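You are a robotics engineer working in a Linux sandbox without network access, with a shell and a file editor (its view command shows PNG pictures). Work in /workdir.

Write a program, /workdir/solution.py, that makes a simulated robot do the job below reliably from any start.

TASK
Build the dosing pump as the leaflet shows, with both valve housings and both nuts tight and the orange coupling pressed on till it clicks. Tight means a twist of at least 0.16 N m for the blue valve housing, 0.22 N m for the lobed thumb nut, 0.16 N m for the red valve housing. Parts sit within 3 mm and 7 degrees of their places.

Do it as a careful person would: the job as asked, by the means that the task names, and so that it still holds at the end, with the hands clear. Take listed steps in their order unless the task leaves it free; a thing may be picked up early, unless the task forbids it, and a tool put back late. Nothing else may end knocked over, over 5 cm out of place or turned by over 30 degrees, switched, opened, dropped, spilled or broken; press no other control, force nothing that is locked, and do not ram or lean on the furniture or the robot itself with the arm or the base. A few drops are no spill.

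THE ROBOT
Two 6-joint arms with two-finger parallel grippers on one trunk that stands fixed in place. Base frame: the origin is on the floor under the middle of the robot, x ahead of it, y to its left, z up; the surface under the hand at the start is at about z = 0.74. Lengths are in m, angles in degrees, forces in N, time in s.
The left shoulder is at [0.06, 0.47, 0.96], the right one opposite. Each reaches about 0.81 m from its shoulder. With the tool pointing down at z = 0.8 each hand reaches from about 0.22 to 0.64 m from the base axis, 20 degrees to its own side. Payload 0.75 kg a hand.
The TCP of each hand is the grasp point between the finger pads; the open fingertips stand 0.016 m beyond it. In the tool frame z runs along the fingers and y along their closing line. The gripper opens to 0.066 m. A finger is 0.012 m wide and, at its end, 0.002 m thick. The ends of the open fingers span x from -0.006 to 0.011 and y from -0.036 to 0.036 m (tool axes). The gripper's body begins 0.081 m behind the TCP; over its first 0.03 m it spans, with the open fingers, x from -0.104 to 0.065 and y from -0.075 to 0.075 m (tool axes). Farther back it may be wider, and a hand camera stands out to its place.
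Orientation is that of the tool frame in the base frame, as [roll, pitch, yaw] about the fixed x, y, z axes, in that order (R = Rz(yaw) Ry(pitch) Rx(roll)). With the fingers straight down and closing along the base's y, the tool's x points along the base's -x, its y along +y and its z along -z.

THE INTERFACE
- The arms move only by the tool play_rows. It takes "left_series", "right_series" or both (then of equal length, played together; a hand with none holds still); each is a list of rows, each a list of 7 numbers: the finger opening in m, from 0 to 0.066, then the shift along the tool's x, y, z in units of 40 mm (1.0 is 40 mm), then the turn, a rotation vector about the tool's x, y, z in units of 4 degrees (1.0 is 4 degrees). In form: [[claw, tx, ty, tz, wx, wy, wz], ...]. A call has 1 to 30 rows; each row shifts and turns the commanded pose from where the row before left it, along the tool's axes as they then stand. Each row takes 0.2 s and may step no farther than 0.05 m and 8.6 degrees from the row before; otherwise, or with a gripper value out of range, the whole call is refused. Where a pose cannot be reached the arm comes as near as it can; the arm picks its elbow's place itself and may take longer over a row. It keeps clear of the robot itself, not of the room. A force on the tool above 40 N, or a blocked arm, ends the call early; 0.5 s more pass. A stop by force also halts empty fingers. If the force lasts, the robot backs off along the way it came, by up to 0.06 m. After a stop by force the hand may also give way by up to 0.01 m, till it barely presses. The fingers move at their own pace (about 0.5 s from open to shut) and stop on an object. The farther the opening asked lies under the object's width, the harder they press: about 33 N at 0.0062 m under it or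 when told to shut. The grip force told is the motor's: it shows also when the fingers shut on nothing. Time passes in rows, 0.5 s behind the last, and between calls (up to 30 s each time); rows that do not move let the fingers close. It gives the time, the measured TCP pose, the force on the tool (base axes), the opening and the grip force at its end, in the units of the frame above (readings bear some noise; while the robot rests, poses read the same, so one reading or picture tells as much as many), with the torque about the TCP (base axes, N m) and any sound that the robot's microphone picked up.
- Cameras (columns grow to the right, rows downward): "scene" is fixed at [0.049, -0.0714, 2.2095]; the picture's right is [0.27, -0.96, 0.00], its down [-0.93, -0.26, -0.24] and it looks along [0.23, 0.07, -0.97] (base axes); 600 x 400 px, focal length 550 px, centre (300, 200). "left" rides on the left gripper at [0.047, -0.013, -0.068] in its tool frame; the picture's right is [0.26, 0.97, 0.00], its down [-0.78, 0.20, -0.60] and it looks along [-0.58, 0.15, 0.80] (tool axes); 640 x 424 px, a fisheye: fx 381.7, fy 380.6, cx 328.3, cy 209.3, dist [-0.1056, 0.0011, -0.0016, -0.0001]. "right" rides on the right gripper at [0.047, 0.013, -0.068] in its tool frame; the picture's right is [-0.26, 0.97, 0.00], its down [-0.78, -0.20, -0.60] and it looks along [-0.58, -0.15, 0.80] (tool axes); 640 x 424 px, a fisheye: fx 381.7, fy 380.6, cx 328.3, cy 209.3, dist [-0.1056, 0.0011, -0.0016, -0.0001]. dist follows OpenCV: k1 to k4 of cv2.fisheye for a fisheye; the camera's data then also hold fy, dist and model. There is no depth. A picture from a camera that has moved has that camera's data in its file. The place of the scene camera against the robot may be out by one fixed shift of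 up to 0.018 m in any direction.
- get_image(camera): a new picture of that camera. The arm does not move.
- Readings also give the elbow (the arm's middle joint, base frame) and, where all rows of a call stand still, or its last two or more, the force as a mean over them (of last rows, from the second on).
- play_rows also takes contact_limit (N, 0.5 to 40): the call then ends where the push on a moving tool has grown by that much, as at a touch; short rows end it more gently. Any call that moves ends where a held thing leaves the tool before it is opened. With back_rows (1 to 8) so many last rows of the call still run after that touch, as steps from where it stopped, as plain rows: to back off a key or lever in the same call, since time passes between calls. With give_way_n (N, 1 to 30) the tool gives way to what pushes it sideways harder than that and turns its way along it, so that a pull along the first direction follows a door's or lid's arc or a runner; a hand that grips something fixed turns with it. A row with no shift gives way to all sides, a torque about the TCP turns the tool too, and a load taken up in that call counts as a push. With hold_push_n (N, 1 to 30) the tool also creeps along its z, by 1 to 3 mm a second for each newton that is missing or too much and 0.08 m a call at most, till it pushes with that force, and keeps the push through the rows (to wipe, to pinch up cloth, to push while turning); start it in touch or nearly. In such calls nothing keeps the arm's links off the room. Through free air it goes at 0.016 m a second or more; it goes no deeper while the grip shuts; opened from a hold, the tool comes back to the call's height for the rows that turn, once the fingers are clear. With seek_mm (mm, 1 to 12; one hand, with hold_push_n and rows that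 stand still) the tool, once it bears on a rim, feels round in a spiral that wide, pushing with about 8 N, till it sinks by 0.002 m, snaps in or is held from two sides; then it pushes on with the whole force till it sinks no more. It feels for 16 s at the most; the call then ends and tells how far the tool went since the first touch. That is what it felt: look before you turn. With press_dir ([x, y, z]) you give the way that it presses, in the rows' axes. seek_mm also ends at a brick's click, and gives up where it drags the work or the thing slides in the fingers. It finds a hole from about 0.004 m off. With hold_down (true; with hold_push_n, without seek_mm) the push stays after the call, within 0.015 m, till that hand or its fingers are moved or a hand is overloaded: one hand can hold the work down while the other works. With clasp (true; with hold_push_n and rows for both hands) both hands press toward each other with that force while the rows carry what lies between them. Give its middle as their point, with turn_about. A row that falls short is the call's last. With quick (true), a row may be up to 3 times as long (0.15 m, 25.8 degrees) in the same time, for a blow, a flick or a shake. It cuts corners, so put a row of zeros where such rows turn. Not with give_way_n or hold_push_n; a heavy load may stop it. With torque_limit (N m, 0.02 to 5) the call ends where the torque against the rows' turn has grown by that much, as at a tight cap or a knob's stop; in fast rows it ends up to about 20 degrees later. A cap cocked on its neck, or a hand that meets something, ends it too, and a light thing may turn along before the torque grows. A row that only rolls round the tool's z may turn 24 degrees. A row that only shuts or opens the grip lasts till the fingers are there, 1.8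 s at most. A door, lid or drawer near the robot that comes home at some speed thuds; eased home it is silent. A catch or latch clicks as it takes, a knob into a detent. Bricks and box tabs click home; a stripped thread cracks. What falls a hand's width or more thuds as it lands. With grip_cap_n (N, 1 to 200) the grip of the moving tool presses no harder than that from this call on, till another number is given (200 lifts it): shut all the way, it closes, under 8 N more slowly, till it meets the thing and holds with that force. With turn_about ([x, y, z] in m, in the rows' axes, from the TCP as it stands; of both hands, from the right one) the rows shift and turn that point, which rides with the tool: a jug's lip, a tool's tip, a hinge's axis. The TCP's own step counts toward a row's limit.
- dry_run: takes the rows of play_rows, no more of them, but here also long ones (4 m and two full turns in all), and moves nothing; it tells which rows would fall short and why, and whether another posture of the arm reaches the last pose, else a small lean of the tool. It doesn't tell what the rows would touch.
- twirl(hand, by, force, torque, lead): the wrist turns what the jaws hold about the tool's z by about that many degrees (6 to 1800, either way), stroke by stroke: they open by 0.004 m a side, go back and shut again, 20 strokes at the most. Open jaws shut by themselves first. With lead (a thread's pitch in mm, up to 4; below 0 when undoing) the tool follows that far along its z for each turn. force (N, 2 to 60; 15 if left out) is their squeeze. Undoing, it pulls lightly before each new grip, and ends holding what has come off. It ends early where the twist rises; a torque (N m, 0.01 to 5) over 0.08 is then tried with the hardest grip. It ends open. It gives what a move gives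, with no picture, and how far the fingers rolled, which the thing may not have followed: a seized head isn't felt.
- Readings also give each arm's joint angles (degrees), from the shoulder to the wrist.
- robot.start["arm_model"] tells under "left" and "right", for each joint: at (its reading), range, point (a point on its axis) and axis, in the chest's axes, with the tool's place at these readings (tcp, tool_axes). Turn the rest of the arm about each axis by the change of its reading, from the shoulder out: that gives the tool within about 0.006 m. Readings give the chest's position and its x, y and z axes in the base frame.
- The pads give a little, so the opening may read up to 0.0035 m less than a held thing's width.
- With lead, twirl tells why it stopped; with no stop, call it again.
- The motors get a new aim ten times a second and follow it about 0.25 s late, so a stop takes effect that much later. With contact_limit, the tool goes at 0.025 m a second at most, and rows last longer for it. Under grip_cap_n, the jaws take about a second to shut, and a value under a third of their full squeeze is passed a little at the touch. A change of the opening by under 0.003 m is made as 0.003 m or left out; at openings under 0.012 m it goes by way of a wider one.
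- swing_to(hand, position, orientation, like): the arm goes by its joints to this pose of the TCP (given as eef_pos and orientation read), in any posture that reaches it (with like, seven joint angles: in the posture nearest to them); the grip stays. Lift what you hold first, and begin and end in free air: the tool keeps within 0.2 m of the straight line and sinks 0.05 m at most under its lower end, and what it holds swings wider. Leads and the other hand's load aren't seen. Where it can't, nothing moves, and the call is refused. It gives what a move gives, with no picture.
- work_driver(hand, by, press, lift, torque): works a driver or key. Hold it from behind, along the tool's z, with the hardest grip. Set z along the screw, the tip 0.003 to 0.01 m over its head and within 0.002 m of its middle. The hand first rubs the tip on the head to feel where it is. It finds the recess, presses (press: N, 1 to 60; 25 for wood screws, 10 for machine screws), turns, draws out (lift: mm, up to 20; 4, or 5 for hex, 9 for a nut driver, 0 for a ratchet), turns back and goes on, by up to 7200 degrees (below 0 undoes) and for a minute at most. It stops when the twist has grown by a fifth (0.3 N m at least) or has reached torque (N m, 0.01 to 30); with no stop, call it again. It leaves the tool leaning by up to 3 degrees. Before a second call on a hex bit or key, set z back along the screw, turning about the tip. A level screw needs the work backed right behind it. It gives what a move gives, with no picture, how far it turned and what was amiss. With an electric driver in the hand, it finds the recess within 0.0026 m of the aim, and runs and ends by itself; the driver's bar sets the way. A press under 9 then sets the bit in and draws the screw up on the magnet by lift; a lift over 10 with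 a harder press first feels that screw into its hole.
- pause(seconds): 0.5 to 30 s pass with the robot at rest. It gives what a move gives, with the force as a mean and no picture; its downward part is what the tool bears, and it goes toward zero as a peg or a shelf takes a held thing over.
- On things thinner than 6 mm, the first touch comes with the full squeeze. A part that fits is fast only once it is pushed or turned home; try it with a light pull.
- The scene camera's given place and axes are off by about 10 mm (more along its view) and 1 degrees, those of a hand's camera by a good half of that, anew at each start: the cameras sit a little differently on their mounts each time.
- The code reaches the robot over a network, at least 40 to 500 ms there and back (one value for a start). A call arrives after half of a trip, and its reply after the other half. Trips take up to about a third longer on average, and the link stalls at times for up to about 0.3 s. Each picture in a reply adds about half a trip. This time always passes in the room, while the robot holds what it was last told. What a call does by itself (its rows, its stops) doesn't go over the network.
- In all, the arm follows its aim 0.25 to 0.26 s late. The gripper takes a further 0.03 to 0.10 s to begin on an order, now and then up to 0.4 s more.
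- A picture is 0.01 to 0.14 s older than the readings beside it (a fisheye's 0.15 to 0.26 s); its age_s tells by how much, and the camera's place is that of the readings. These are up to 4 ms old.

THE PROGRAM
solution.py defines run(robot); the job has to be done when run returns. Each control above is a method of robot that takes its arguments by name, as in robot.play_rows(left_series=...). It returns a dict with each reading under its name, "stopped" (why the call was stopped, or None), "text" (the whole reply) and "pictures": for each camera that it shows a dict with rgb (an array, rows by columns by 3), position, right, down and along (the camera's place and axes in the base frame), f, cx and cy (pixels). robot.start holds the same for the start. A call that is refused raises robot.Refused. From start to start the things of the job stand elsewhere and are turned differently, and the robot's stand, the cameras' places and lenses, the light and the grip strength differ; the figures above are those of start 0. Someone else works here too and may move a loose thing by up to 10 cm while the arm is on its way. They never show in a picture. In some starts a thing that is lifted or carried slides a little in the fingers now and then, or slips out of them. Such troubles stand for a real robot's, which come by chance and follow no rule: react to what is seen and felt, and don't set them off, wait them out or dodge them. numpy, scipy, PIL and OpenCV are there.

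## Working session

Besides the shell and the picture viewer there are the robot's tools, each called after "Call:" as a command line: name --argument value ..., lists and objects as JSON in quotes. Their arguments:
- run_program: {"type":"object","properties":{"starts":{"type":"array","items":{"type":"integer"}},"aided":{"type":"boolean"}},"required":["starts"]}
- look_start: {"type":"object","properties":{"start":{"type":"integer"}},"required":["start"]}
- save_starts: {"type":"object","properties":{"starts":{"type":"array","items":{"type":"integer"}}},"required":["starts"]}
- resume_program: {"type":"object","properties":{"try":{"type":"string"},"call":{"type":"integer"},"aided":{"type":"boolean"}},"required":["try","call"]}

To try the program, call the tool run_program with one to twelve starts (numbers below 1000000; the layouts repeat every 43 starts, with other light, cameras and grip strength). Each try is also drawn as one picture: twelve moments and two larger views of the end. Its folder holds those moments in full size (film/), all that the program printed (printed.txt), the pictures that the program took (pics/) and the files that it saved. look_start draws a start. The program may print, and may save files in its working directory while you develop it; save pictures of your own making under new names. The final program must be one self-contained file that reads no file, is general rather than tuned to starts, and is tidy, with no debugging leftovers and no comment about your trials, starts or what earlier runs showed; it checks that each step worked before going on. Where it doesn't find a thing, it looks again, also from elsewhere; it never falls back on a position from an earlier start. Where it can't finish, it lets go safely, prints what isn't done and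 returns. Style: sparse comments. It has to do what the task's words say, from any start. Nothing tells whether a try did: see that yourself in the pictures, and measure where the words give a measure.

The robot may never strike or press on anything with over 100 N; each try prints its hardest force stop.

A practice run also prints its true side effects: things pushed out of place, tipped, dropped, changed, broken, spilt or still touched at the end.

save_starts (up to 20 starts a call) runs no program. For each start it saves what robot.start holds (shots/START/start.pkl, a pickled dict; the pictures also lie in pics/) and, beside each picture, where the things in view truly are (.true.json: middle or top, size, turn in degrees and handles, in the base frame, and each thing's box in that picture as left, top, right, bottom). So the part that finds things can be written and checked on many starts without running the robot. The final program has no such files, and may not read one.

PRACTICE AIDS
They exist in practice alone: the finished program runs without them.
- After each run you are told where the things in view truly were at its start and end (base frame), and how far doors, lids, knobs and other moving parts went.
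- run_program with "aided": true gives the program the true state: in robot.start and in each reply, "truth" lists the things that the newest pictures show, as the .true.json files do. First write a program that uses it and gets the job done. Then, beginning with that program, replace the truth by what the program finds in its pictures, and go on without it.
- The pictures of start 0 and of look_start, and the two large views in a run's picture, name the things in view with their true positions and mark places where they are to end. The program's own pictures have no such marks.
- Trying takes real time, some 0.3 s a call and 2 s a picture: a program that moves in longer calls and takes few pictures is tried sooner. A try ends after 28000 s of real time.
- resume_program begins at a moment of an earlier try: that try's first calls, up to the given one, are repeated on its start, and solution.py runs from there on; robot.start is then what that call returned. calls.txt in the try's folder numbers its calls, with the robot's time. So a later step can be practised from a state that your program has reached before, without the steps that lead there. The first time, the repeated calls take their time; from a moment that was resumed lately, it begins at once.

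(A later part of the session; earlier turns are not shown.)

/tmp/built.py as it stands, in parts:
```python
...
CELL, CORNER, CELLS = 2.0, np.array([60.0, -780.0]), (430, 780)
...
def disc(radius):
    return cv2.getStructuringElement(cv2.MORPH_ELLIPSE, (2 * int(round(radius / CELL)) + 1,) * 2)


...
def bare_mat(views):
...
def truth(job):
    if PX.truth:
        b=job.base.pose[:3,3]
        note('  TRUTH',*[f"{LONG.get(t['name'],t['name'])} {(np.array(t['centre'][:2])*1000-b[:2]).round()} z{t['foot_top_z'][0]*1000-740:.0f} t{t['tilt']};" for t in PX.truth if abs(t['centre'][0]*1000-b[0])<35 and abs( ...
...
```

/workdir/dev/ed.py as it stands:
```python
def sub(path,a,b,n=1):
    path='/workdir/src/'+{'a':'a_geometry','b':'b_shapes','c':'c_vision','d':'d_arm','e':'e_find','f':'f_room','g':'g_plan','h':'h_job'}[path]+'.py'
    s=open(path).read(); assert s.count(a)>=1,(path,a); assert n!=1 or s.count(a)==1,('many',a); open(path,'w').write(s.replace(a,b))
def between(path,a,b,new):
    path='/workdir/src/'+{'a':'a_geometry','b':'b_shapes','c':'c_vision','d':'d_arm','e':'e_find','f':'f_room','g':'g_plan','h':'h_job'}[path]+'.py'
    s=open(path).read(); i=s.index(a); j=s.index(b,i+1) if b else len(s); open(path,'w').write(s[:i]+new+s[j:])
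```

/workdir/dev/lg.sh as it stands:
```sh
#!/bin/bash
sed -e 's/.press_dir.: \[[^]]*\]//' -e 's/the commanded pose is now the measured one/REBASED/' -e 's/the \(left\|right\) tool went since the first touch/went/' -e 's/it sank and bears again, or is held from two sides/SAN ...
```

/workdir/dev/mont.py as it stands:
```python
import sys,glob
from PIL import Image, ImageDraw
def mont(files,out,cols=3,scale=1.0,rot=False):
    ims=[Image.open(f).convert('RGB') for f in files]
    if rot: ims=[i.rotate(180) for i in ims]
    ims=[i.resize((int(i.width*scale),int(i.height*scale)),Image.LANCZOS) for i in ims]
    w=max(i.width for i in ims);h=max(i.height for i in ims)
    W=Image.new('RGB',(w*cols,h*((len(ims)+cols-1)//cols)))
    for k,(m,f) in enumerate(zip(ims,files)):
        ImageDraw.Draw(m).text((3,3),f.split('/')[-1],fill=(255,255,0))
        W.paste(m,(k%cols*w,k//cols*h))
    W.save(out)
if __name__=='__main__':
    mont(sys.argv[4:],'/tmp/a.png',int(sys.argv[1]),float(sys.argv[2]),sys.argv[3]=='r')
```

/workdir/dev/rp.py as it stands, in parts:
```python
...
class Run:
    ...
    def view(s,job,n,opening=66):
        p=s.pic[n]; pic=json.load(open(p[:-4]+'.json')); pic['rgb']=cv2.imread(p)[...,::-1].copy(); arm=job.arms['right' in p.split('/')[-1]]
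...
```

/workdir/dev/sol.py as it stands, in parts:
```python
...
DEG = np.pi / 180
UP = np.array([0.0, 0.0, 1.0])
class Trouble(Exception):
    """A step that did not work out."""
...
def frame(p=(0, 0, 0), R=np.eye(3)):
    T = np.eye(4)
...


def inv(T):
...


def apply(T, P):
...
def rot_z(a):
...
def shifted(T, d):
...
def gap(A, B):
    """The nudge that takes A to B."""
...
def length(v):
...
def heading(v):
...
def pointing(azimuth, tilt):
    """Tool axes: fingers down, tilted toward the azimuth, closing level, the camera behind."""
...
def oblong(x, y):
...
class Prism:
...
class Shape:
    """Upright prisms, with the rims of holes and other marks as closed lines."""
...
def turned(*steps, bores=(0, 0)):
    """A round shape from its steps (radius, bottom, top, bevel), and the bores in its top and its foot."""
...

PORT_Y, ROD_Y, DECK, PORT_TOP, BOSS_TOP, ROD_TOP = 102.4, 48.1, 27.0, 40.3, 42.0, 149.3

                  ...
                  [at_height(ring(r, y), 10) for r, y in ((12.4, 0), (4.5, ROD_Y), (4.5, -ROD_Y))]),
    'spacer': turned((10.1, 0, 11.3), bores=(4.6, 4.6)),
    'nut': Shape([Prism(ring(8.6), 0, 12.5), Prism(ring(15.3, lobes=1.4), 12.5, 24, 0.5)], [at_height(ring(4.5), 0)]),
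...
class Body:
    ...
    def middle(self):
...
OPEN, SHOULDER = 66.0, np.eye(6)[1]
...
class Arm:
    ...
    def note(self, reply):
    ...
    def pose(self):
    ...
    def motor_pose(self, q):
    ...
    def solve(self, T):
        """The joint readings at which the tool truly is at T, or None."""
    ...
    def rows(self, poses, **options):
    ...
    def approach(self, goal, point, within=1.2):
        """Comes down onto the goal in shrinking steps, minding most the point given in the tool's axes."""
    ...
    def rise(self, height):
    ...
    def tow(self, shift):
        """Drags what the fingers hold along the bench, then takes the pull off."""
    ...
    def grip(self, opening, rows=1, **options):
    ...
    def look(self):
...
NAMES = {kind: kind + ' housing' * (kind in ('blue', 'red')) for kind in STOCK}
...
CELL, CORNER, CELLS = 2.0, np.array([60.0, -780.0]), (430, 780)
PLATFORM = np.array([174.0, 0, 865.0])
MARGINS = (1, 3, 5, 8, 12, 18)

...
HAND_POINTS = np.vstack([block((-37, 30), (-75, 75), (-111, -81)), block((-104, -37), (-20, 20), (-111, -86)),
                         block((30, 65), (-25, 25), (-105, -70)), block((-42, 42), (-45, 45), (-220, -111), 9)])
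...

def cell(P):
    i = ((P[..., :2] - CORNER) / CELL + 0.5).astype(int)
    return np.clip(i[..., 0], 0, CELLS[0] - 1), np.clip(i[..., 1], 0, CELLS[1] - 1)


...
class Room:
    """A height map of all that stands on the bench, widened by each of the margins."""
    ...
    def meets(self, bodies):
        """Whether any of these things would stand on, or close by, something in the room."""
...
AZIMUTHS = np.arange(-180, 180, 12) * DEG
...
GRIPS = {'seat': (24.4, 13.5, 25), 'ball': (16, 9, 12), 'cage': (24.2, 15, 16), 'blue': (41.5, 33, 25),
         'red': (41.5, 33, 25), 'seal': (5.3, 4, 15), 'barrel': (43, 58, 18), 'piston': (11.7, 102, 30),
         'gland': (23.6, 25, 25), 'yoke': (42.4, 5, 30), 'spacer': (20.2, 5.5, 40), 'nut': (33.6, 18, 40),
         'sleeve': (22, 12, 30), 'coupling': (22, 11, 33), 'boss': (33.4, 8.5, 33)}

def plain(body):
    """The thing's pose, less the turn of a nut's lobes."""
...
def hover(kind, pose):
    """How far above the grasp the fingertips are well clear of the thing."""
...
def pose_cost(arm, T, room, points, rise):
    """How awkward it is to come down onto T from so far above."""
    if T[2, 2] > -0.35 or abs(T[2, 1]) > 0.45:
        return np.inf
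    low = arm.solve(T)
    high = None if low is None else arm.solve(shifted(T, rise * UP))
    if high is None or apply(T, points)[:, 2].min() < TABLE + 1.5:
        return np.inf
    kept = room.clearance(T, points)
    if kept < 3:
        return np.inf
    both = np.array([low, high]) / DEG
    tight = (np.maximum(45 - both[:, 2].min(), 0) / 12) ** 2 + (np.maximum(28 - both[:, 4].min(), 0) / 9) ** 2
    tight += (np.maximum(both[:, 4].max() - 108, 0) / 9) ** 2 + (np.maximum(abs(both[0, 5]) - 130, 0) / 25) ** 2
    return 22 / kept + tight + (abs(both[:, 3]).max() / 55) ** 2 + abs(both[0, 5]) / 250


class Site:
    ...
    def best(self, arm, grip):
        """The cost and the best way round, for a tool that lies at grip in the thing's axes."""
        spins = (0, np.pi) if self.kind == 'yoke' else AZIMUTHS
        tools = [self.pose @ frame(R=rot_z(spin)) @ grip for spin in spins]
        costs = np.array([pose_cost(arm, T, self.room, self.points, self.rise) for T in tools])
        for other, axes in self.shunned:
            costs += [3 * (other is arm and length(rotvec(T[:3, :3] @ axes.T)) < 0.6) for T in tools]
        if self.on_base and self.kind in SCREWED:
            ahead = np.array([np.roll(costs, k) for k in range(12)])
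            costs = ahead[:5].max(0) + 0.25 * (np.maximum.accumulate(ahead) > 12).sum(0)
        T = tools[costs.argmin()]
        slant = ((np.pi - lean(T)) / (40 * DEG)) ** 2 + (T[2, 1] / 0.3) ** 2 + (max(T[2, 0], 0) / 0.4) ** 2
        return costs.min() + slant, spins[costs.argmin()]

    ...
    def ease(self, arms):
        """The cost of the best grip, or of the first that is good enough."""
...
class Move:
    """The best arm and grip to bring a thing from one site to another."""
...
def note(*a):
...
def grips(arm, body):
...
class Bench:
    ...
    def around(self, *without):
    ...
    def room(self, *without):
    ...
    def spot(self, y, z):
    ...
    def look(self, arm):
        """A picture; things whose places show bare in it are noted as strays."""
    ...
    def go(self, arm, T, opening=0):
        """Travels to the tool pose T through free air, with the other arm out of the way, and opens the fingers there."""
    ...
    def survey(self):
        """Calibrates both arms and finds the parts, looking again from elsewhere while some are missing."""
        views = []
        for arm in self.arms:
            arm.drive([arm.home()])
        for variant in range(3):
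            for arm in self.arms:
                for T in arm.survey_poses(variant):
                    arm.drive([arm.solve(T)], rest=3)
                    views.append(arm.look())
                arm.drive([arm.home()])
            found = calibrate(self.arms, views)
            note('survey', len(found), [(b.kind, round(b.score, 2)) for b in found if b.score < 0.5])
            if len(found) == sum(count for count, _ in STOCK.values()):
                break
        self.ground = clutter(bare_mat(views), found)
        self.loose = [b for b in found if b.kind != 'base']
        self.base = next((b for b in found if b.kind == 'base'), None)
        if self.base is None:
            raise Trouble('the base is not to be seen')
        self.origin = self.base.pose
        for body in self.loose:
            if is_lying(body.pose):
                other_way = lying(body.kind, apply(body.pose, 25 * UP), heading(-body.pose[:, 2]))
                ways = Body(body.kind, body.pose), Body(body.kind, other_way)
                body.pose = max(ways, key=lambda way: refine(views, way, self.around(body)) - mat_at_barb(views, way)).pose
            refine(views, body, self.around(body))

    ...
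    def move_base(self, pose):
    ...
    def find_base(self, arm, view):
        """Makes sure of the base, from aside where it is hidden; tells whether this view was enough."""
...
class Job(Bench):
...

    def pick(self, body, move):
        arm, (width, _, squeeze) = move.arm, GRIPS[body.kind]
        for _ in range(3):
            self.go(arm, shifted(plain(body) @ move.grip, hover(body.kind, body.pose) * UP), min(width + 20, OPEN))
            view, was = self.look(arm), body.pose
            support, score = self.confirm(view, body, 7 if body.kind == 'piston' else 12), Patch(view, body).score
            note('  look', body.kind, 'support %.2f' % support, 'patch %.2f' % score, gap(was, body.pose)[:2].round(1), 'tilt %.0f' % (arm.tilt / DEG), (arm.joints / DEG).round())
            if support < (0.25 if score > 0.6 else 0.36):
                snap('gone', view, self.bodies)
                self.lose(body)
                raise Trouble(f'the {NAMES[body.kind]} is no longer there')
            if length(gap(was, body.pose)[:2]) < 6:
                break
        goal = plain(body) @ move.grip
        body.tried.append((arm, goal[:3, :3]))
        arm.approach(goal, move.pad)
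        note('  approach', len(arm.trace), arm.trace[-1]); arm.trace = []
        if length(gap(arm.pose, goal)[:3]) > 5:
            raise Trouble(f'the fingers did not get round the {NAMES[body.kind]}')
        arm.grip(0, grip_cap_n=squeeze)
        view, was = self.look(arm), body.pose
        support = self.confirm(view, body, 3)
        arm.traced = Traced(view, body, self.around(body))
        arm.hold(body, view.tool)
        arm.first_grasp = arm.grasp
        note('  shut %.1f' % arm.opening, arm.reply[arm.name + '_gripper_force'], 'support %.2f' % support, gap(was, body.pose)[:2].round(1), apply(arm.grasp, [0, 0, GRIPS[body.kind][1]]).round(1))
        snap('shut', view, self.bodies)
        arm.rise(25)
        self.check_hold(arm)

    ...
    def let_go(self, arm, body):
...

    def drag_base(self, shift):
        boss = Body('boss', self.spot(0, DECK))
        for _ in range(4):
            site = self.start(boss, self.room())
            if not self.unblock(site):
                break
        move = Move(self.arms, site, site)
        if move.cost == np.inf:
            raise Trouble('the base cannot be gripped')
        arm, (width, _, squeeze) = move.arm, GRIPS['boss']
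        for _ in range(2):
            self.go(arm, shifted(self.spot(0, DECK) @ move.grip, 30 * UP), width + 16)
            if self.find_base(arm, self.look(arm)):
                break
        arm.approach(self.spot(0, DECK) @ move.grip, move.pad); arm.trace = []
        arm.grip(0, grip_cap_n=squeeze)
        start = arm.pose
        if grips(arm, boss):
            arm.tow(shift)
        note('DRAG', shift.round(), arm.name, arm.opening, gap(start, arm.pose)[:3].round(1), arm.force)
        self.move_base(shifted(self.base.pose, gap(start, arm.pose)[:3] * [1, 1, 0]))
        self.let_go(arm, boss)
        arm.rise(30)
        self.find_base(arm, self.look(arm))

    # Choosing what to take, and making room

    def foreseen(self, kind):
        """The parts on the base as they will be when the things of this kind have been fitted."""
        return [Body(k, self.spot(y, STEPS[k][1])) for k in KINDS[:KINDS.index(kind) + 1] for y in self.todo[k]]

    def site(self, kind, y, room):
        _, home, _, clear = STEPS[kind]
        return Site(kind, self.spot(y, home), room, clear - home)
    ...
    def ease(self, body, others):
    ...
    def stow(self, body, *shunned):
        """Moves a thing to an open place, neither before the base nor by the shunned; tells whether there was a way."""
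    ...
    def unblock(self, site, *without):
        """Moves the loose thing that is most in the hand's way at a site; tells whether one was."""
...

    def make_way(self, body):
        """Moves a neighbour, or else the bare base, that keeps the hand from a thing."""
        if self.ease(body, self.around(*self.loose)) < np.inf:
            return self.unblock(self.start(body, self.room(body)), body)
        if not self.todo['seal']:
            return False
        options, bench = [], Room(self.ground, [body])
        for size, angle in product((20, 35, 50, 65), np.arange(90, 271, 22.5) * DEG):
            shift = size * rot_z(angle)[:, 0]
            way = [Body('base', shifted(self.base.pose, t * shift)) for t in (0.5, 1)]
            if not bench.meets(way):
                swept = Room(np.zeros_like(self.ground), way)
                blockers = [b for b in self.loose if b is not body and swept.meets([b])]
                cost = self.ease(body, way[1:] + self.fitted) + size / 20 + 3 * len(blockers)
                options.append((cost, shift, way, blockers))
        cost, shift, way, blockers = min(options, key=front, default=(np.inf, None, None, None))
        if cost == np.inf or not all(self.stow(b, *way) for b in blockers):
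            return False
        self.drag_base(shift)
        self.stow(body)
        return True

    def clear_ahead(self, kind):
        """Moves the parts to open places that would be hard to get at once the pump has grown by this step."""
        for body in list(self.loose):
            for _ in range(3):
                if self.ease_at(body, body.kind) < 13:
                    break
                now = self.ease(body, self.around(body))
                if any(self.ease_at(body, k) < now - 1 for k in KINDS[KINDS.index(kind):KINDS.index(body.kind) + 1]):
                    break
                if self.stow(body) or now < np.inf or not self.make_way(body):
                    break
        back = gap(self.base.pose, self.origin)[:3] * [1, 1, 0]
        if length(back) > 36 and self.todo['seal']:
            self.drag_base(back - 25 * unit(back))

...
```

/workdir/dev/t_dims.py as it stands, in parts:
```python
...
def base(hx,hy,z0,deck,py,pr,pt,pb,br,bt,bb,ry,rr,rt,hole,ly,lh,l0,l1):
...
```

```bash
cd /workdir; ls runs | tail -15; dev/lg.sh 053_start23 170 | grep -n -E "TROUBLE|RELAY|DRAG|CHECKPOINT|MOVE yoke|body" | head -60; dev/lg.sh 053_start31 170 | grep -n -E "TROUBLE|RELAY|DRAG|CHECKPOINT|MOVE yoke" | head -40; cd dev; python3 t_plat.py; cat rp.py; cat t_sv.py; cat t_b20.py
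```

```text
051_start91
052_start91
053_start20
053_start21
053_start22
053_start23
053_start24
053_start25
053_start26
053_start27
053_start28
053_start29
053_start30
053_start31
054_start23
3:  44 CHECKPOINT survey t 79.8 clock 21:52:22 cpu 20
7:  47 TROUBLE the seat is no longer there
41: 121 CHECKPOINT seat t 221.8 clock 21:54:56 cpu 34
54: 150 RELAY ball left cost 12.4 at [458.  20. 748.] to [310. -44. 740.] lean 0
74: 202 CHECKPOINT ball t 327.7 clock 21:56:25 cpu 44
103: 265 CHECKPOINT cage t 405.4 clock 21:57:48 cpu 52
112: 285 TROUBLE the blue housing has slid in the fingers
162: 405 CHECKPOINT blue t 612.6 clock 22:02:00 cpu 65
163: 405 RELAY red left cost 24.3 at [592. 352. 761.] to [212. -86. 761.] lean 90
228: 575 CHECKPOINT red t 885.1 clock 22:08:00 cpu 84
241: 606 CHECKPOINT seal t 925.9 clock 22:08:35 cpu 89
257: 642 CHECKPOINT barrel t 977.3 clock 22:09:45 cpu 93
266: 661 TROUBLE the piston has slid in the fingers
284: 707 CHECKPOINT piston t 1062.4 clock 22:11:06 cpu 99
302: 738 CHECKPOINT gland t 1108.4 clock 22:12:08 cpu 102
303: 738 MOVE yoke right cost 16.2 at [ 250. -329.  745.] to [391.   3. 859.]
305: 743     >> {} right hand out of reach, approached as far as the arm can: row 2 (row 2: the arm would meet the robot's body; short by 0.003 m and 0.0 degrees)
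307: 743 TROUBLE the fingers did not get round the yoke
308: 743 MOVE yoke right cost 13.7 at [ 251. -329.  745.] to [391.   3. 859.]
310: 747     >> {} right hand out of reach, approached as far as the arm can: row 1 (row 1: the arm would meet the robot's body; short by 0.007 m and 0.0 degrees)
312: 747 TROUBLE the fingers did not get round the yoke
313: 747 RELAY yoke right cost 18.6 at [ 251. -329.  745.] to [270.  68. 740.] lean 0
314: 751     >> {} right hand out of reach, approached as far as the arm can: row 1 (row 1: the arm would meet the robot's body; short by 0.013 m and 0.0 degrees)
315: 751 TROUBLE the arm was stopped on its way
316: 751 RELAY yoke right cost 18.6 at [ 251. -329.  745.] to [270.  68. 740.] lean 0
317: 755 TROUBLE no free way for the hand
318: 755 RELAY yoke right cost 18.6 at [ 251. -329.  745.] to [270.  68. 740.] lean 0
319: 759 TROUBLE no free way for the hand
3:  44 CHECKPOINT survey t 86.6 clock 21:52:27 cpu 18
32:  98 CHECKPOINT seat t 196.0 clock 21:54:35 cpu 32
57: 163 CHECKPOINT ball t 287.4 clock 21:56:07 cpu 44
86: 228 CHECKPOINT cage t 378.9 clock 21:57:44 cpu 57
181: 466 CHECKPOINT blue t 730.5 clock 22:05:12 cpu 79
242: 606 CHECKPOINT red t 966.3 clock 22:10:15 cpu 95
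255: 636 CHECKPOINT seal t 1009.4 clock 22:10:59 cpu 101
270: 664 CHECKPOINT barrel t 1051.1 clock 22:11:41 cpu 106
287: 694 CHECKPOINT piston t 1100.3 clock 22:12:35 cpu 109
304: 724 CHECKPOINT gland t 1147.8 clock 22:13:38 cpu 114
305: 724 TROUBLE no way to bring the yoke to its place
306: 724 TROUBLE no way to bring the yoke to its place
307: 724 TROUBLE no way to bring the yoke to its place
308: 724 TROUBLE no way to bring the yoke to its place
309: 724 TROUBLE no way to bring the yoke to its place
(745, 90, 0, 249)         1 <  6    1    1    1    2         1
(745, 90, 30, 249)        1 < -0 < 12 <  6    1    1    2    1
(745, -90, -30, 249)      1    1    1    1    1    1    2    1
(745, -90, 30, 249)    < 12 < -0    1    1    1           <  6
(745, 0, 0, 239)          0 < 16 <  3    2    0   -1         0
(745, 0, -25, 203)       -7   -8   -8  -10  -22  -20       -10
(745, 180, 0, 278)      -12        -4  -64  -66  -76       -64
(745, 45, 0, 248)       -10 <  7 < -6  -10  -10  -10       -10
(745, -45, 0, 248)      -10 <  7 < -6  -10  -10  -10       -10
(790, 90, 0, 230)         4   12    4    4    3    2         3
(790, 90, 30, 249)      -14   -4   -6  -14  -14  -13  -13  -14
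(790, -90, -30, 249)    -15   -4   -6  -13  -13  -14  -14  -14
(790, -90, 30, 249)      -6   -6  -13  -13  -14            -14
(790, 0, 0, 239)        -24  -10  -38  -40  -42  -44       -40
(790, 0, -25, 191)       -1   -1   -0   -1   -1   -1        -1
(790, 180, 0, 207)       44        50   -8   -9  -10        -9
(790, 45, 0, 238)        -3   -3   -4   -5   -7   -8        -5
(790, -45, 0, 238)       -3   -3   -4   -5   -6   -8        -5
(745, 180, 25, 227)                    -47  -47  -47       -47
(790, 180, 25, 186)                     -2   -2   -2        -2
# replays pictures of a run
from fake import *
import json,glob,os,sol
class Run:
    def __init__(s,name):
        s.dir=f'/workdir/runs/{name}'
        pics=sorted([p for p in glob.glob(s.dir+'/pics/*.png') if not p.split('/')[-1].startswith('000')],key=lambda p:int(p.split('/')[-1].split('_')[0]))
        tr=[json.loads(l) for l in open(s.dir+'/truth.jsonl')]
        s.pic={t[0]:p for p,t in zip(pics,tr)}; s.truth={t[0]:t[2] for t in tr}
        s.cks=sorted((pickle.load(open(p,'rb')) for p in glob.glob(s.dir+'/ck_*.pkl')),key=lambda d:d['n'])
        s.log=[l.rstrip('\n') for l in open(s.dir+'/log.txt')]
    def job(s,n,cls=Job):
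        d=([c for c in s.cks if c['n']<=n] or s.cks[:1])[-1]; job=cls.__new__(cls); job.__dict__.update(pickle.loads(pickle.dumps(d['job']))); job.missed=[]; job.strays=[]; job.taken=[]
        job.loose=[Body(*b[:2]) for b in d['loose']]; job.fitted=[Body(*b[:2]) for b in d['fitted']]; job.base=Body(*d['base'][:2]); job.arms=[]
        for st in d['arms']:
            a=Arm.__new__(Arm); a.__dict__.update(st); a.held=None; job.arms.append(a)
        return job
    def view(s,job,n,opening=66):
        p=s.pic[n]; pic=json.load(open(p[:-4]+'.json')); pic['rgb']=cv2.imread(p)[...,::-1].copy(); arm=job.arms['right' in p.split('/')[-1]]
        arm.read=camera_frame(pic)@inv(arm.mount); arm.joints=arm.motor_joints(arm.read); arm.opening=opening
        return View(arm,pic)
# re-runs the survey's vision on the pictures of earlier runs and compares with the truth
from rp import *
LONG={'valve seat':'seat','valve ball':'ball','ball cage':'cage','brass spacer':'spacer','barrel seal':'seal','pump barrel':'barrel','pump piston':'piston','rod gland':'gland','pump yoke':'yoke','stroke sleeve':'sleeve','blue valve housing':'blue','red valve housing':'red','lobed thumb nut':'nut','rod coupling':'coupling','pump block':'base'}
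for name in sys.argv[1:]:
    r=Run(name); job=r.job(0); n0=r.cks[0]['n']
    for a in job.arms: a.error=np.zeros(18); a.calibrated=False
    views=[r.view(job,n) for n in sorted(r.pic) if n<=n0][:20]
    t0=time.time(); found=calibrate(job.arms,views)
    T={}
    for n in sorted(r.truth):
        if n<=n0:
            for t in r.truth[n]: T[(t['name'],round(t['centre'][0],2),round(t['centre'][1],2))]=t
    err=[]
    for b in found:
        c=[length(np.array(t['centre'][:2])*1000-b.middle[:2]) for t in T.values() if LONG.get(t['name'])==b.kind]
        err.append((round(min(c,default=999)),b.kind,round(b.score,2)))
    print(name,len(views),len(found),'%.0fs'%(time.time()-t0),sorted(err)[-3:],'lowest',sorted((e[2],e[1]) for e in err)[:3],[e for e in err if e[1]=='base'],flush=True)
from rp import *
r=Run('053_start20'); job=r.job(760)
job.loose=[b for b in job.loose if b.kind!='barrel']
views=[r.view(job,n) for n in (767,770)]
tiles=[]
for v in views:
    v.cover(job.bodies)
    b=Body('barrel',standing((360,26))); refine([v],b,job.bodies); p=Patch(v,b)
    print(b.middle,p.score,p.own,p.clear,[(g[0].score,g[1].middle.round()) for g in guesses(v,'barrel',True)])
    u,vv,w=against_mat(v.rgb).transpose(2,0,1)
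    m=np.zeros(v.rgb.shape[:2],np.uint8); v.paint(m,apply(b.pose,b.shape.corners)); m=m>0
    print(np.percentile(u[m],[10,30,50,70,90]),np.percentile(vv[m],[10,50,90]),np.percentile(w[m],[10,50,90]))
    tiles.append(np.hstack([np.dstack([np.uint8(np.clip(u*1000+60,0,255))]*3),np.uint8(np.dstack([v.colour['pale'],v.colour['mat'],v.hidden]))*200])[::-1,::-1])
cv2.imwrite('/tmp/a.png',np.vstack(tiles))
```

```bash
cd /workdir; ls runs/053_start23 | head -20; ls runs/053_start23/pics | head; ls shots | head -50; cat dev/ed.py; cat dev/fake.py
```

```text
calls.txt
ck_ball.pkl
ck_barrel.pkl
ck_blue.pkl
ck_cage.pkl
ck_gland.pkl
ck_piston.pkl
ck_red.pkl
ck_seal.pkl
ck_seat.pkl
ck_survey.pkl
film
film.png
log.txt
o_0047_gone.jpg
o_0047_stray.jpg
o_0051_for.jpg
o_0071_shut.jpg
o_0077_base.jpg
o_0086_in.jpg
000_left.json
000_left.png
000_right.json
000_right.png
000_scene.json
000_scene.png
005_left.json
005_left.png
007_left.json
007_left.png
0
1
10
11
12
13
14
15
16
17
18
19
2
3
4
5
6
7
8
9
def sub(path,a,b,n=1):
    path='/workdir/src/'+{'a':'a_geometry','b':'b_shapes','c':'c_vision','d':'d_arm','e':'e_find','f':'f_room','g':'g_plan','h':'h_job'}[path]+'.py'
    s=open(path).read(); assert s.count(a)>=1,(path,a); assert n!=1 or s.count(a)==1,('many',a); open(path,'w').write(s.replace(a,b))
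def between(path,a,b,new):
    path='/workdir/src/'+{'a':'a_geometry','b':'b_shapes','c':'c_vision','d':'d_arm','e':'e_find','f':'f_room','g':'g_plan','h':'h_job'}[path]+'.py'
    s=open(path).read(); i=s.index(a); j=s.index(b,i+1) if b else len(s); open(path,'w').write(s[:i]+new+s[j:])
import sys,pickle,time; sys.path.insert(0,'/workdir/dev')
from sol import *
np.set_printoptions(precision=2,suppress=True,linewidth=200)
class Fake:
    def __init__(s,start): s.start=start
NAMES={'valve seat':'seat','valve ball':'ball','ball cage':'cage','brass spacer':'spacer','barrel seal':'seal','pump barrel':'barrel','pump piston':'piston','rod gland':'gland','pump yoke':'yoke','stroke sleeve':'sleeve','blue valve housing':'blue','red valve housing':'red','lobed thumb nut':'nut'}
def load(path):
    s,rec=pickle.load(open(path,'rb')); r=Fake(s); arms={n:Arm(r,n) for n in ('left','right')}; views=[]; truth={}
    for n,reply,pic,tr in rec:
        a=arms[n]; a.note(reply)
        if a.mount is None: a.mount=inv(a.read)@camera_frame(pic)
        views.append(View(a,pic))
        for t in tr or []: truth[tuple(t['centre'])]=(NAMES.get(t['name'],t['name']),np.array(t['centre'])*1000,t)
    return list(arms.values()),views,list(truth.values())
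def draw(view,bodies,up=1,box=None,hid=False):
    im=view.rgb.copy()
    if hid: im[view.hidden]=im[view.hidden]//2+np.uint8([60,0,60])
    o=np.zeros(2)
    if box is not None: im=im[box[1]:box[3],box[0]:box[2]]; o=np.array(box[:2])
    im=cv2.resize(im,None,fx=up,fy=up,interpolation=cv2.INTER_CUBIC)
    for b in bodies:
        P,_=b.shape.outline(apply(inv(b.pose),view.eye),3*view.scale(b.middle)); P=apply(b.pose,P); P=P[view.shows(P,[x for x in bodies if x is not b])]
        for u in (view.project(P)-o+0.5)*up-0.5: cv2.circle(im,tuple(np.int32(np.round(u))),1 if up>1 else 0,(255,0,255),-1)
    return im
def save(ims,cols,path='/tmp/a.png',flip=True,scale=1):
    h=max(i.shape[0] for i in ims); w=max(i.shape[1] for i in ims); W=np.zeros((h*((len(ims)+cols-1)//cols),w*cols,3),np.uint8)
    for k,i in enumerate(ims): W[k//cols*h:k//cols*h+i.shape[0],k%cols*w:k%cols*w+i.shape[1]]=i[::-1,::-1] if flip else i
    cv2.imwrite(path,cv2.resize(W,None,fx=scale,fy=scale,interpolation=cv2.INTER_AREA)[...,::-1])
```

```bash
cd /workdir; python3 dev/mont.py 2 1.3 n runs/053_start23/pics/000_scene.png runs/053_start31/pics/000_scene.png; cat > dev/t_yk.py <<'E'
from rp import *
for name in ('053_start23','053_start31'):
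    r=Run(name); job=r.job(0); b=next(b for b in job.loose if b.kind=='yoke')
    print(name,b.middle.round(),heading(b.pose[:,1])/DEG,[ (a.name,a.error[12:15].round(1)) for a in job.arms],job.base.middle.round())
    a=job.arms[1]; T=frame(b.middle+[0,0,30],pointing(0,0)); print(gap(T,a.motor_pose(a.solve(T)))[:3])
    print([(o.kind,o.middle[:2].round()) for o in job.loose if length(o.middle-b.middle)<200])
    for n in (0,700): 
        job=r.job(n);b=next(b for b in job.loose if b.kind=='yoke'); print(job.ease(b,job.around(b)),job.ease(b,[]))
E
cd dev; cat ../src/*.py > sol.py; python3 t_yk.py
```

```text
053_start23 [ 250. -329.  745.] 95.26525225568764 [('left', array([-1.4,  3. ,  1.3])), ('right', array([ 1.4, -3. , -2. ]))] [391.   3. 815.]
[-10.27  -8.22   0.57]
[('spacer', array([ 237., -181.])), ('yoke', array([ 250., -329.])), ('gland', array([ 425., -326.])), ('piston', array([ 349., -372.]))]
8.133228617501228 8.133228617501228
8.133228617501228 8.133228617501228
053_start31 [ 236. -328.  745.] 87.3013629352412 [('left', array([-1.9,  0.9,  1.6])), ('right', array([ 1.9, -0.9, -0.4]))] [ 379. -295.  815.]
[-0.61 -2.48 -0.92]
[('yoke', array([ 236., -328.])), ('barrel', array([ 239., -162.])), ('sleeve', array([ 271., -432.])), ('ball', array([ 297., -362.]))]
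inf inf
inf inf
```

View /tmp/a.png

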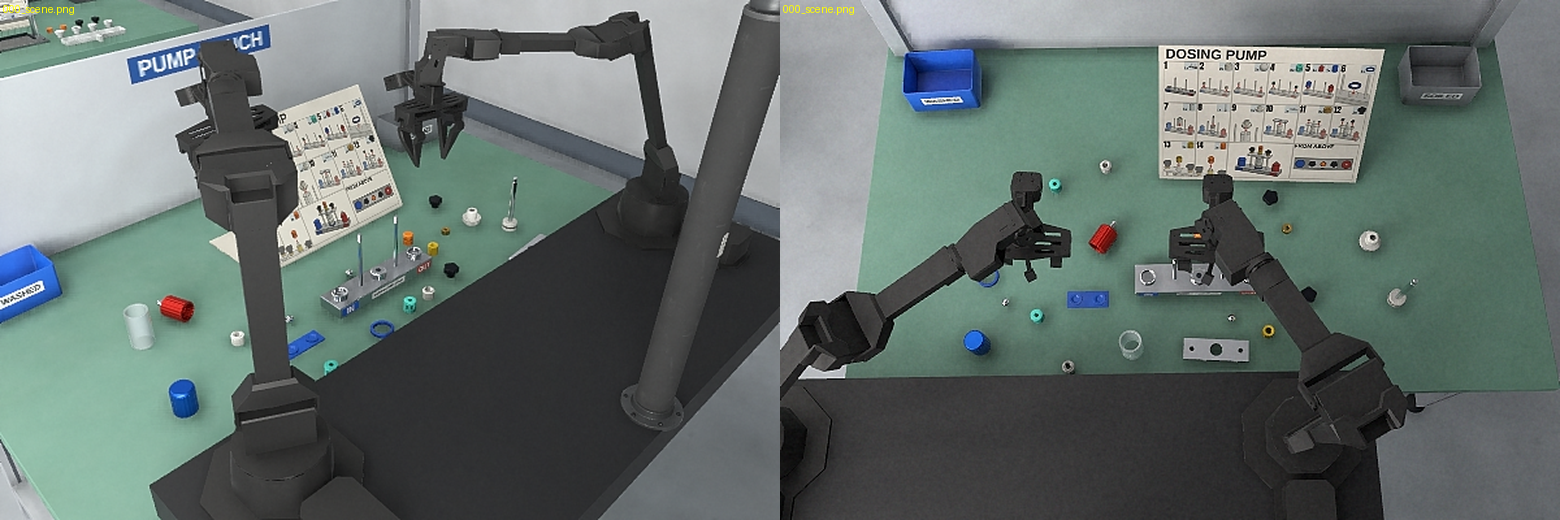

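```bash
cd /workdir/dev; cat > t_edge.py <<'E'
from rp import *
import glob
LONG={'valve seat':'seat','valve ball':'ball','ball cage':'cage','brass spacer':'spacer','barrel seal':'seal','pump barrel':'barrel','pump piston':'piston','rod gland':'gland','pump yoke':'yoke','stroke sleeve':'sleeve','blue valve housing':'blue','red valve housing':'red','lobed thumb nut':'nut','rod coupling':'coupling','pump block':'base'}
for name in sys.argv[1:]:
    r=Run(name); job=r.job(0); n0=r.cks[0]['n']
    views=[r.view(job,n) for n in sorted(r.pic) if n<=n0]
    mat=bare_mat(views); m=cv2.morphologyEx(np.uint8(mat),cv2.MORPH_OPEN,disc(8))
    edge=m.argmax(0)*CELL+CORNER[0]; ys=np.arange(CELLS[1])*CELL+CORNER[1]
    T={}
    for n in sorted(r.truth):
        if n<=n0:
            for t in r.truth[n] or []: T[(t['name'],round(t['centre'][0],2),round(t['centre'][1],2))]=t
    d=[]
    for b in job.loose:
        c=[b.middle[:2]-np.array(t['centre'][:2])*1000 for t in T.values() if LONG.get(t['name'])==b.kind]
        if c and b.middle[0]<330 and b.kind!='red': d.append(min(c,key=length))
    mot=[]
    for a in job.arms:
        X=frame((250,a.side*250,830),pointing(0,0)); mot.append(round(-gap(X,a.motor_pose(a.solve(X)))[0]))
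    print(name,[float(np.median(edge[(ys>y-60)&(ys<y+60)])) for y in (-480,-320,-160,0,160,320,480)],'mine-truth',np.mean(d,0).round(1) if d else None,'mine-motor',mot,'nearest',sorted((round(b.middle[0]),b.kind) for b in job.loose)[:2],flush=True)
E
python3 t_edge.py $(ls ../runs | grep -E "^049_") 2>&1 | cut -c1-220 & python3 t_edge.py $(ls ../runs | grep -E "^053_") > /tmp/e2.txt 2>&1; wait; cut -c1-220 /tmp/e2.txt
```

```text
049_start129 [198.0, 198.0, 200.0, 202.0, 202.0, 204.0, 204.0] mine-truth [-1.2 -2. ] mine-motor [0, -1] nearest [(250, 'cage'), (265, 'spacer')]
049_start132 [248.0, 248.0, 250.0, 250.0, 250.0, 248.0, 248.0] mine-truth [ -9.1 -45.2] mine-motor [-1, -1] nearest [(296, 'spacer'), (304, 'cage')]
049_start135 [196.0, 196.0, 196.0, 198.0, 198.0, 200.0, 200.0] mine-truth [-3.7 -1. ] mine-motor [-2, -1] nearest [(241, 'spacer'), (267, 'piston')]
049_start138 [246.0, 246.0, 246.0, 246.0, 246.0, 246.0, 246.0] mine-truth [-4.6  1. ] mine-motor [-2, -2] nearest [(300, 'red'), (324, 'seal')]
049_start141 [200.0, 200.0, 202.0, 204.0, 204.0, 206.0, 208.0] mine-truth [-32.1 -26.5] mine-motor [1, 1] nearest [(234, 'sleeve'), (236, 'cage')]
049_start144 [208.0, 208.0, 208.0, 208.0, 206.0, 208.0, 208.0] mine-truth [5.6 1.8] mine-motor [4, 4] nearest [(253, 'red'), (278, 'yoke')]
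049_start146 [252.0, 252.0, 252.0, 252.0, 252.0, 250.0, 250.0] mine-truth [1.1 1.7] mine-motor [1, 1] nearest [(316, 'seat'), (318, 'coupling')]
049_start147 [202.0, 200.0, 200.0, 200.0, 198.0, 198.0, 198.0] mine-truth [  3.2 -11. ] mine-motor [-2, -2] nearest [(242, 'cage'), (253, 'piston')]
049_start87 [292.0, 290.0, 292.0, 290.0, 290.0, 288.0, 286.0] mine-truth None mine-motor [-4, -4] nearest [(364, 'seat'), (368, 'red')]
049_start91 [250.0, 250.0, 252.0, 254.0, 254.0, 252.0, 252.0] mine-truth [ 2.7 -0.2] mine-motor [2, 2] nearest [(318, 'seat'), (330, 'yoke')]
049_start93 [250.0, 252.0, 254.0, 254.0, 256.0, 256.0, 256.0] mine-truth [ 4.8 -3.4] mine-motor [4, 5] nearest [(299, 'cage'), (315, 'red')]
049_start99 [196.0, 196.0, 198.0, 200.0, 202.0, 202.0, 204.0] mine-truth [-2.2 -2.7] mine-motor [-3, -2] nearest [(251, 'cage'), (298, 'yoke')]
053_start20 [260.0, 258.0, 258.0, 256.0, 256.0, 252.0, 252.0] mine-truth None mine-motor [5, 7] nearest [(322, 'seat'), (339, 'yoke')]
053_start21 [158.0, 152.0, 162.0, 164.0, 158.0, 158.0, 172.0] mine-truth None mine-motor [0, -1] nearest [(222, 'spacer'), (235, 'piston')]
053_start22 [204.0, 202.0, 200.0, 202.0, 200.0, 200.0, 198.0] mine-truth None mine-motor [-1, -2] nearest [(272, 'ball'), (275, 'spacer')]
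053_start23 [170.0, 170.0, 170.0, 174.0, 172.0, 166.0, 164.0] mine-truth None mine-motor [6, 6] nearest [(237, 'spacer'), (250, 'yoke')]
053_start24 [248.0, 248.0, 250.0, 252.0, 252.0, 252.0, 254.0] mine-truth None mine-motor [0, 0] nearest [(288, 'spacer'), (290, 'ball')]
053_start25 [198.0, 196.0, 196.0, 196.0, 194.0, 194.0, 194.0] mine-truth None mine-motor [-5, -4] nearest [(231, 'cage'), (268, 'blue')]
053_start26 [300.0, 300.0, 302.0, 302.0, 302.0, 300.0, 300.0] mine-truth None mine-motor [2, 2] nearest [(346, 'yoke'), (353, 'spacer')]
053_start27 [202.0, 200.0, 200.0, 200.0, 198.0, 198.0, 60.0] mine-truth None mine-motor [0, 1] nearest [(265, 'spacer'), (290, 'seat')]
053_start28 [200.0, 200.0, 200.0, 202.0, 202.0, 204.0, 204.0] mine-truth None mine-motor [0, 0] nearest [(262, 'seat'), (279, 'red')]
053_start29 [206.0, 206.0, 204.0, 206.0, 206.0, 206.0, 204.0] mine-truth None mine-motor [1, 2] nearest [(246, 'ball'), (249, 'cage')]
053_start30 [250.0, 252.0, 252.0, 252.0, 252.0, 250.0, 250.0] mine-truth None mine-motor [0, 0] nearest [(304, 'barrel'), (331, 'blue')]
053_start31 [170.0, 154.0, 158.0, 158.0, 154.0, 154.0, 60.0] mine-truth None mine-motor [-2, -2] nearest [(202, 'seat'), (236, 'yoke')]
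```

```bash
cd /workdir; cp -r src src_054; cd dev; cat > e_tmp.py <<'E'
from ed import *
sub('b',"PORT_Y, ROD_Y, DECK, PORT_TOP, BOSS_TOP, ROD_TOP = 102.4, 48.1, 27.0, 40.3, 42.0, 149.3","PORT_Y, ROD_Y, DECK, PORT_TOP, BOSS_TOP, ROD_TOP, WEB_Y = 102.4, 48.1, 27.0, 40.3, 42.0, 149.3, 37.0")
sub('b',"    'spacer': turned(","    'web': Shape([Prism(oblong(21.2, 50), 0, 10)]),\n    'spacer': turned(")
sub('g',"'boss': (33.4, 8.5, 33)}","'boss': (33.4, 8.5, 33), 'web': (53, 5, 30)}")
sub('g',"spins = (0, np.pi) if self.kind == 'yoke' else AZIMUTHS","spins = (0, np.pi) if self.kind in ('yoke', 'web') else AZIMUTHS")
sub('g',"    if kept < 3:\n","    if kept < 3 or fouls_stand(arm, low):\n")
sub('f',"PLATFORM = np.array([174.0, 0, 865.0])\n","PLATFORM, PEDESTAL = np.array([174.0, 0, 865.0]), 108.0\n")
sub('f',"def cell(P):",'''def fouls_stand(arm, q):
    """Whether the robot, which goes by its readings, might refuse these for coming too near its own stand."""
    P = apply(arm.motor_pose(q), HAND_POINTS) - [6, 0, 10]
    if P[:, 0].min() > PLATFORM[0]:
        return False
    by_pedestal = (length((P - arm.shoulder)[:, :2]) < PEDESTAL) & (P[:, 2] < arm.shoulder[2])
    return (by_pedestal | (P[:, 0] < PLATFORM[0]) & (P[:, 2] < PLATFORM[2])).any()


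def cell(P):''')
sub('h','''    def pick(self, body, move):
        arm, (width, _, squeeze) = move.arm, GRIPS[body.kind]
        for _ in range(3):
            self.go(arm, shifted(plain(body) @ move.grip, hover(body.kind, body.pose) * UP), min(width + 20, OPEN))
''','''    def get_round(self, body, move, opening):
        """Brings the open fingers round a thing on the bench."""
        arm = move.arm
        for _ in range(3):
            self.go(arm, shifted(plain(body) @ move.grip, hover(body.kind, body.pose) * UP), opening)
''')
sub('h','''            raise Trouble(f'the fingers did not get round the {NAMES[body.kind]}')
        arm.grip(0, grip_cap_n=squeeze)
        view, was''','''            raise Trouble(f'the fingers did not get round the {NAMES[body.kind]}')

    def pick(self, body, move):
        arm, (width, _, squeeze) = move.arm, GRIPS[body.kind]
        self.get_round(body, move, min(width + 20, OPEN))
        arm.grip(0, grip_cap_n=squeeze)
        view, was''')
between('h',"    def drag_base(self, shift):","    # Choosing what to take",'''    def grip_on(self, handles, *without):
        """The grip that suits these places of a handle, once loose things are out of the hand's way."""
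        for _ in range(4):
            sites = [self.start(handle, self.room(*without)) for handle in handles]
            if not any(self.unblock(site, *without) for site in sites):
                break
        move = Move(self.arms, sites[0], sites[-1])
        if move.cost == np.inf:
            raise Trouble('no grip to drag with')
        return move

    def haul(self, arm, handle, shift):
        """Drags the handle that the fingers stand round, and lets go; tells how far it went."""
        arm.grip(0, grip_cap_n=GRIPS[handle.kind][2])
        start = arm.pose
        if grips(arm, handle):
            arm.tow(shift)
        moved = gap(start, arm.pose)[:3] * [1, 1, 0]
        note('DRAG', handle.kind, shift.round(), arm.name, arm.opening, gap(start, arm.pose)[:3].round(1), arm.force)
        self.let_go(arm, handle)
        arm.rise(30)
        return moved

    def drag_base(self, shift):
        boss = Body('boss', self.spot(0, DECK))
        move = self.grip_on([boss])
        arm = move.arm
        for _ in range(2):
            self.go(arm, shifted(self.spot(0, DECK) @ move.grip, 30 * UP), GRIPS['boss'][0] + 16)
            if self.find_base(arm, self.look(arm)):
                break
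        arm.approach(self.spot(0, DECK) @ move.grip, move.pad); arm.trace = []
        self.move_base(shifted(self.base.pose, self.haul(arm, boss, shift)))
        self.find_base(arm, self.look(arm))

    def drag_yoke(self, yoke, shift):
        """Drags the yoke by the web between its hole and one of its ends."""
        web = min((Body('web', yoke.pose @ frame((0, y, 0))) for y in (WEB_Y, -WEB_Y)),
                  key=lambda web: (self.ease(web, self.around(yoke)), self.ease(web, self.around(*self.loose))))
        move = self.grip_on([web, Body('web', shifted(web.pose, shift))], yoke)
        move.grip = inv(yoke.pose) @ web.pose @ move.grip
        self.get_round(yoke, move, OPEN)
        yoke.pose, yoke.tried = shifted(yoke.pose, self.haul(move.arm, web, shift)), []

''')
between('h',"    def make_way(self, body):","    def clear_ahead(",'''    def drags(self, dragged, body):
        """Shifts of the base or the yoke to let the hand get at a thing, with their costs, ways and what is in those."""
        firm = Room(self.ground, [b for b in (self.base, body) if b is not dragged])
        for size, angle in product((20, 35, 50, 65), np.arange(90, 450 if dragged is body else 271, 22.5) * DEG):
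            shift = size * rot_z(angle)[:, 0]
            way = [Body(dragged.kind, shifted(dragged.pose, t * shift)) for t in (0.5, 1)]
            if firm.meets(way):
                continue
            if dragged is body:
                ease = max(self.ease(there, self.around(*self.loose)) for there in way)
                way += [Body('web', there.pose @ frame((0, y, 0))) for there in way for y in (WEB_Y, -WEB_Y)]
            else:
                ease = self.ease(body, way[1:] + self.fitted)
            swept = Room(np.zeros_like(self.ground), way)
            blockers = [b for b in self.loose if b is not body and swept.meets([b])]
            yield ease + size / 20 + 3 * len(blockers), dragged, shift, way, blockers

    def make_way(self, body):
        """Moves a neighbour that keeps the hand from a thing, or else drags the bare base or the yoke aside."""
        if self.ease(body, self.around(*self.loose)) < np.inf:
            return self.unblock(self.start(body, self.room(body)), body)
        for dragged in [self.base] * bool(self.todo['seal']) + [body] * (body.kind == 'yoke'):
            cost, _, shift, way, blockers = min(self.drags(dragged, body), key=front, default=[np.inf] * 5)
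            if cost < np.inf and all(self.stow(b, *way) for b in blockers):
                if dragged is body:
                    self.drag_yoke(body, shift)
                else:
                    self.drag_base(shift)
                    self.stow(body)
                return True
        return False

''')
sub('h',"yield ease + size / 20 + 3 * len(blockers), dragged, shift, way, blockers","yield ease + size / 20 + 3 * len(blockers), shift, way, blockers")
sub('h',"cost, _, shift, way, blockers = min(self.drags(dragged, body), key=front, default=[np.inf] * 5)","cost, shift, way, blockers = min(self.drags(dragged, body), key=front, default=(np.inf, None, None, None))")
sub('h','''        for arm in self.arms:
            body = arm.held
            if body:
''','''        for arm in self.arms:
            if "robot's body" in arm.reply['text']:
                arm.rows([arm.read, shifted(arm.read, [12, 0, 30])])
            body = arm.held
            if body:
''')
E
python3 e_tmp.py; cat ../src/*.py > sol.py
cat > t_ease.py <<'E'
from rp import *
import sol
for name in sys.argv[1:]:
    r=Run(name); job=r.job(0); out=[]
    for b in job.loose:
        if b.middle[0]<290:
            f=sol.fouls_stand; e=job.ease(b,[]); sol.fouls_stand=lambda *a:False; e0=job.ease(b,[]); sol.fouls_stand=f
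            if e>9: out.append((b.kind,b.middle[:2].round(),round(e0,1),round(e,1)))
    print(name,out,flush=True)
    for b in job.loose:
        if b.kind=='yoke' and job.ease(b,[])>99:
            t=time.time(); o=sorted(job.drags(b,b),key=front)[:4]; print([(round(c,1),s.round(),[x.kind for x in bl]) for c,s,w,bl in o],time.time()-t)
            for y in (WEB_Y,-WEB_Y):
                w=Body('web',b.pose@frame((0,y,0))); s=job.start(w,job.room(b)); m=Move(job.arms,s,s); T=w.pose@m.grip
                print(y,m.cost,m.arm.name,T[:3,2],T[:3,3])
E
python3 t_ease.py $(ls ../runs | grep -E "^053_") 049_start141 049_start135 2>&1 | cut -c1-260
```

```text
053_start20 []
053_start21 []
053_start22 []
053_start23 [('yoke', array([ 250., -329.]), np.float64(8.1), inf)]
[(np.float64(4.8), array([35., -0.,  0.]), []), (np.float64(4.9), array([50., -0.,  0.]), []), (np.float64(4.9), array([ 46., -19.,   0.]), []), (np.float64(4.9), array([46., 19.,  0.]), [])] 4.150041341781616
37.0 2.933478607025423 right [-0.12 -0.01 -0.99] [ 249.94 -292.09  758.63]
-37.0 inf left [0. 0. 1.] [ 252.26 -366.19  732.  ]
053_start24 []
053_start25 []
053_start26 []
053_start27 []
053_start28 []
053_start29 []
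053_start30 []
053_start31 [('yoke', array([ 236., -328.]), inf, inf)]
[(np.float64(9.8), array([50., -0.,  0.]), ['ball']), (np.float64(9.8), array([46., 19.,  0.]), ['ball']), (np.float64(10.6), array([46., 46.,  0.]), ['ball']), (np.float64(12.5), array([35., -0.,  0.]), ['ball'])] 3.4360275268554688
37.0 3.7884931384414005 right [-0.25  0.01 -0.97] [ 241.68 -291.17  758.99]
-37.0 6.711795012295753 right [-0.25  0.01 -0.97] [ 238.19 -365.09  758.99]
049_start141 []
049_start135 []
```

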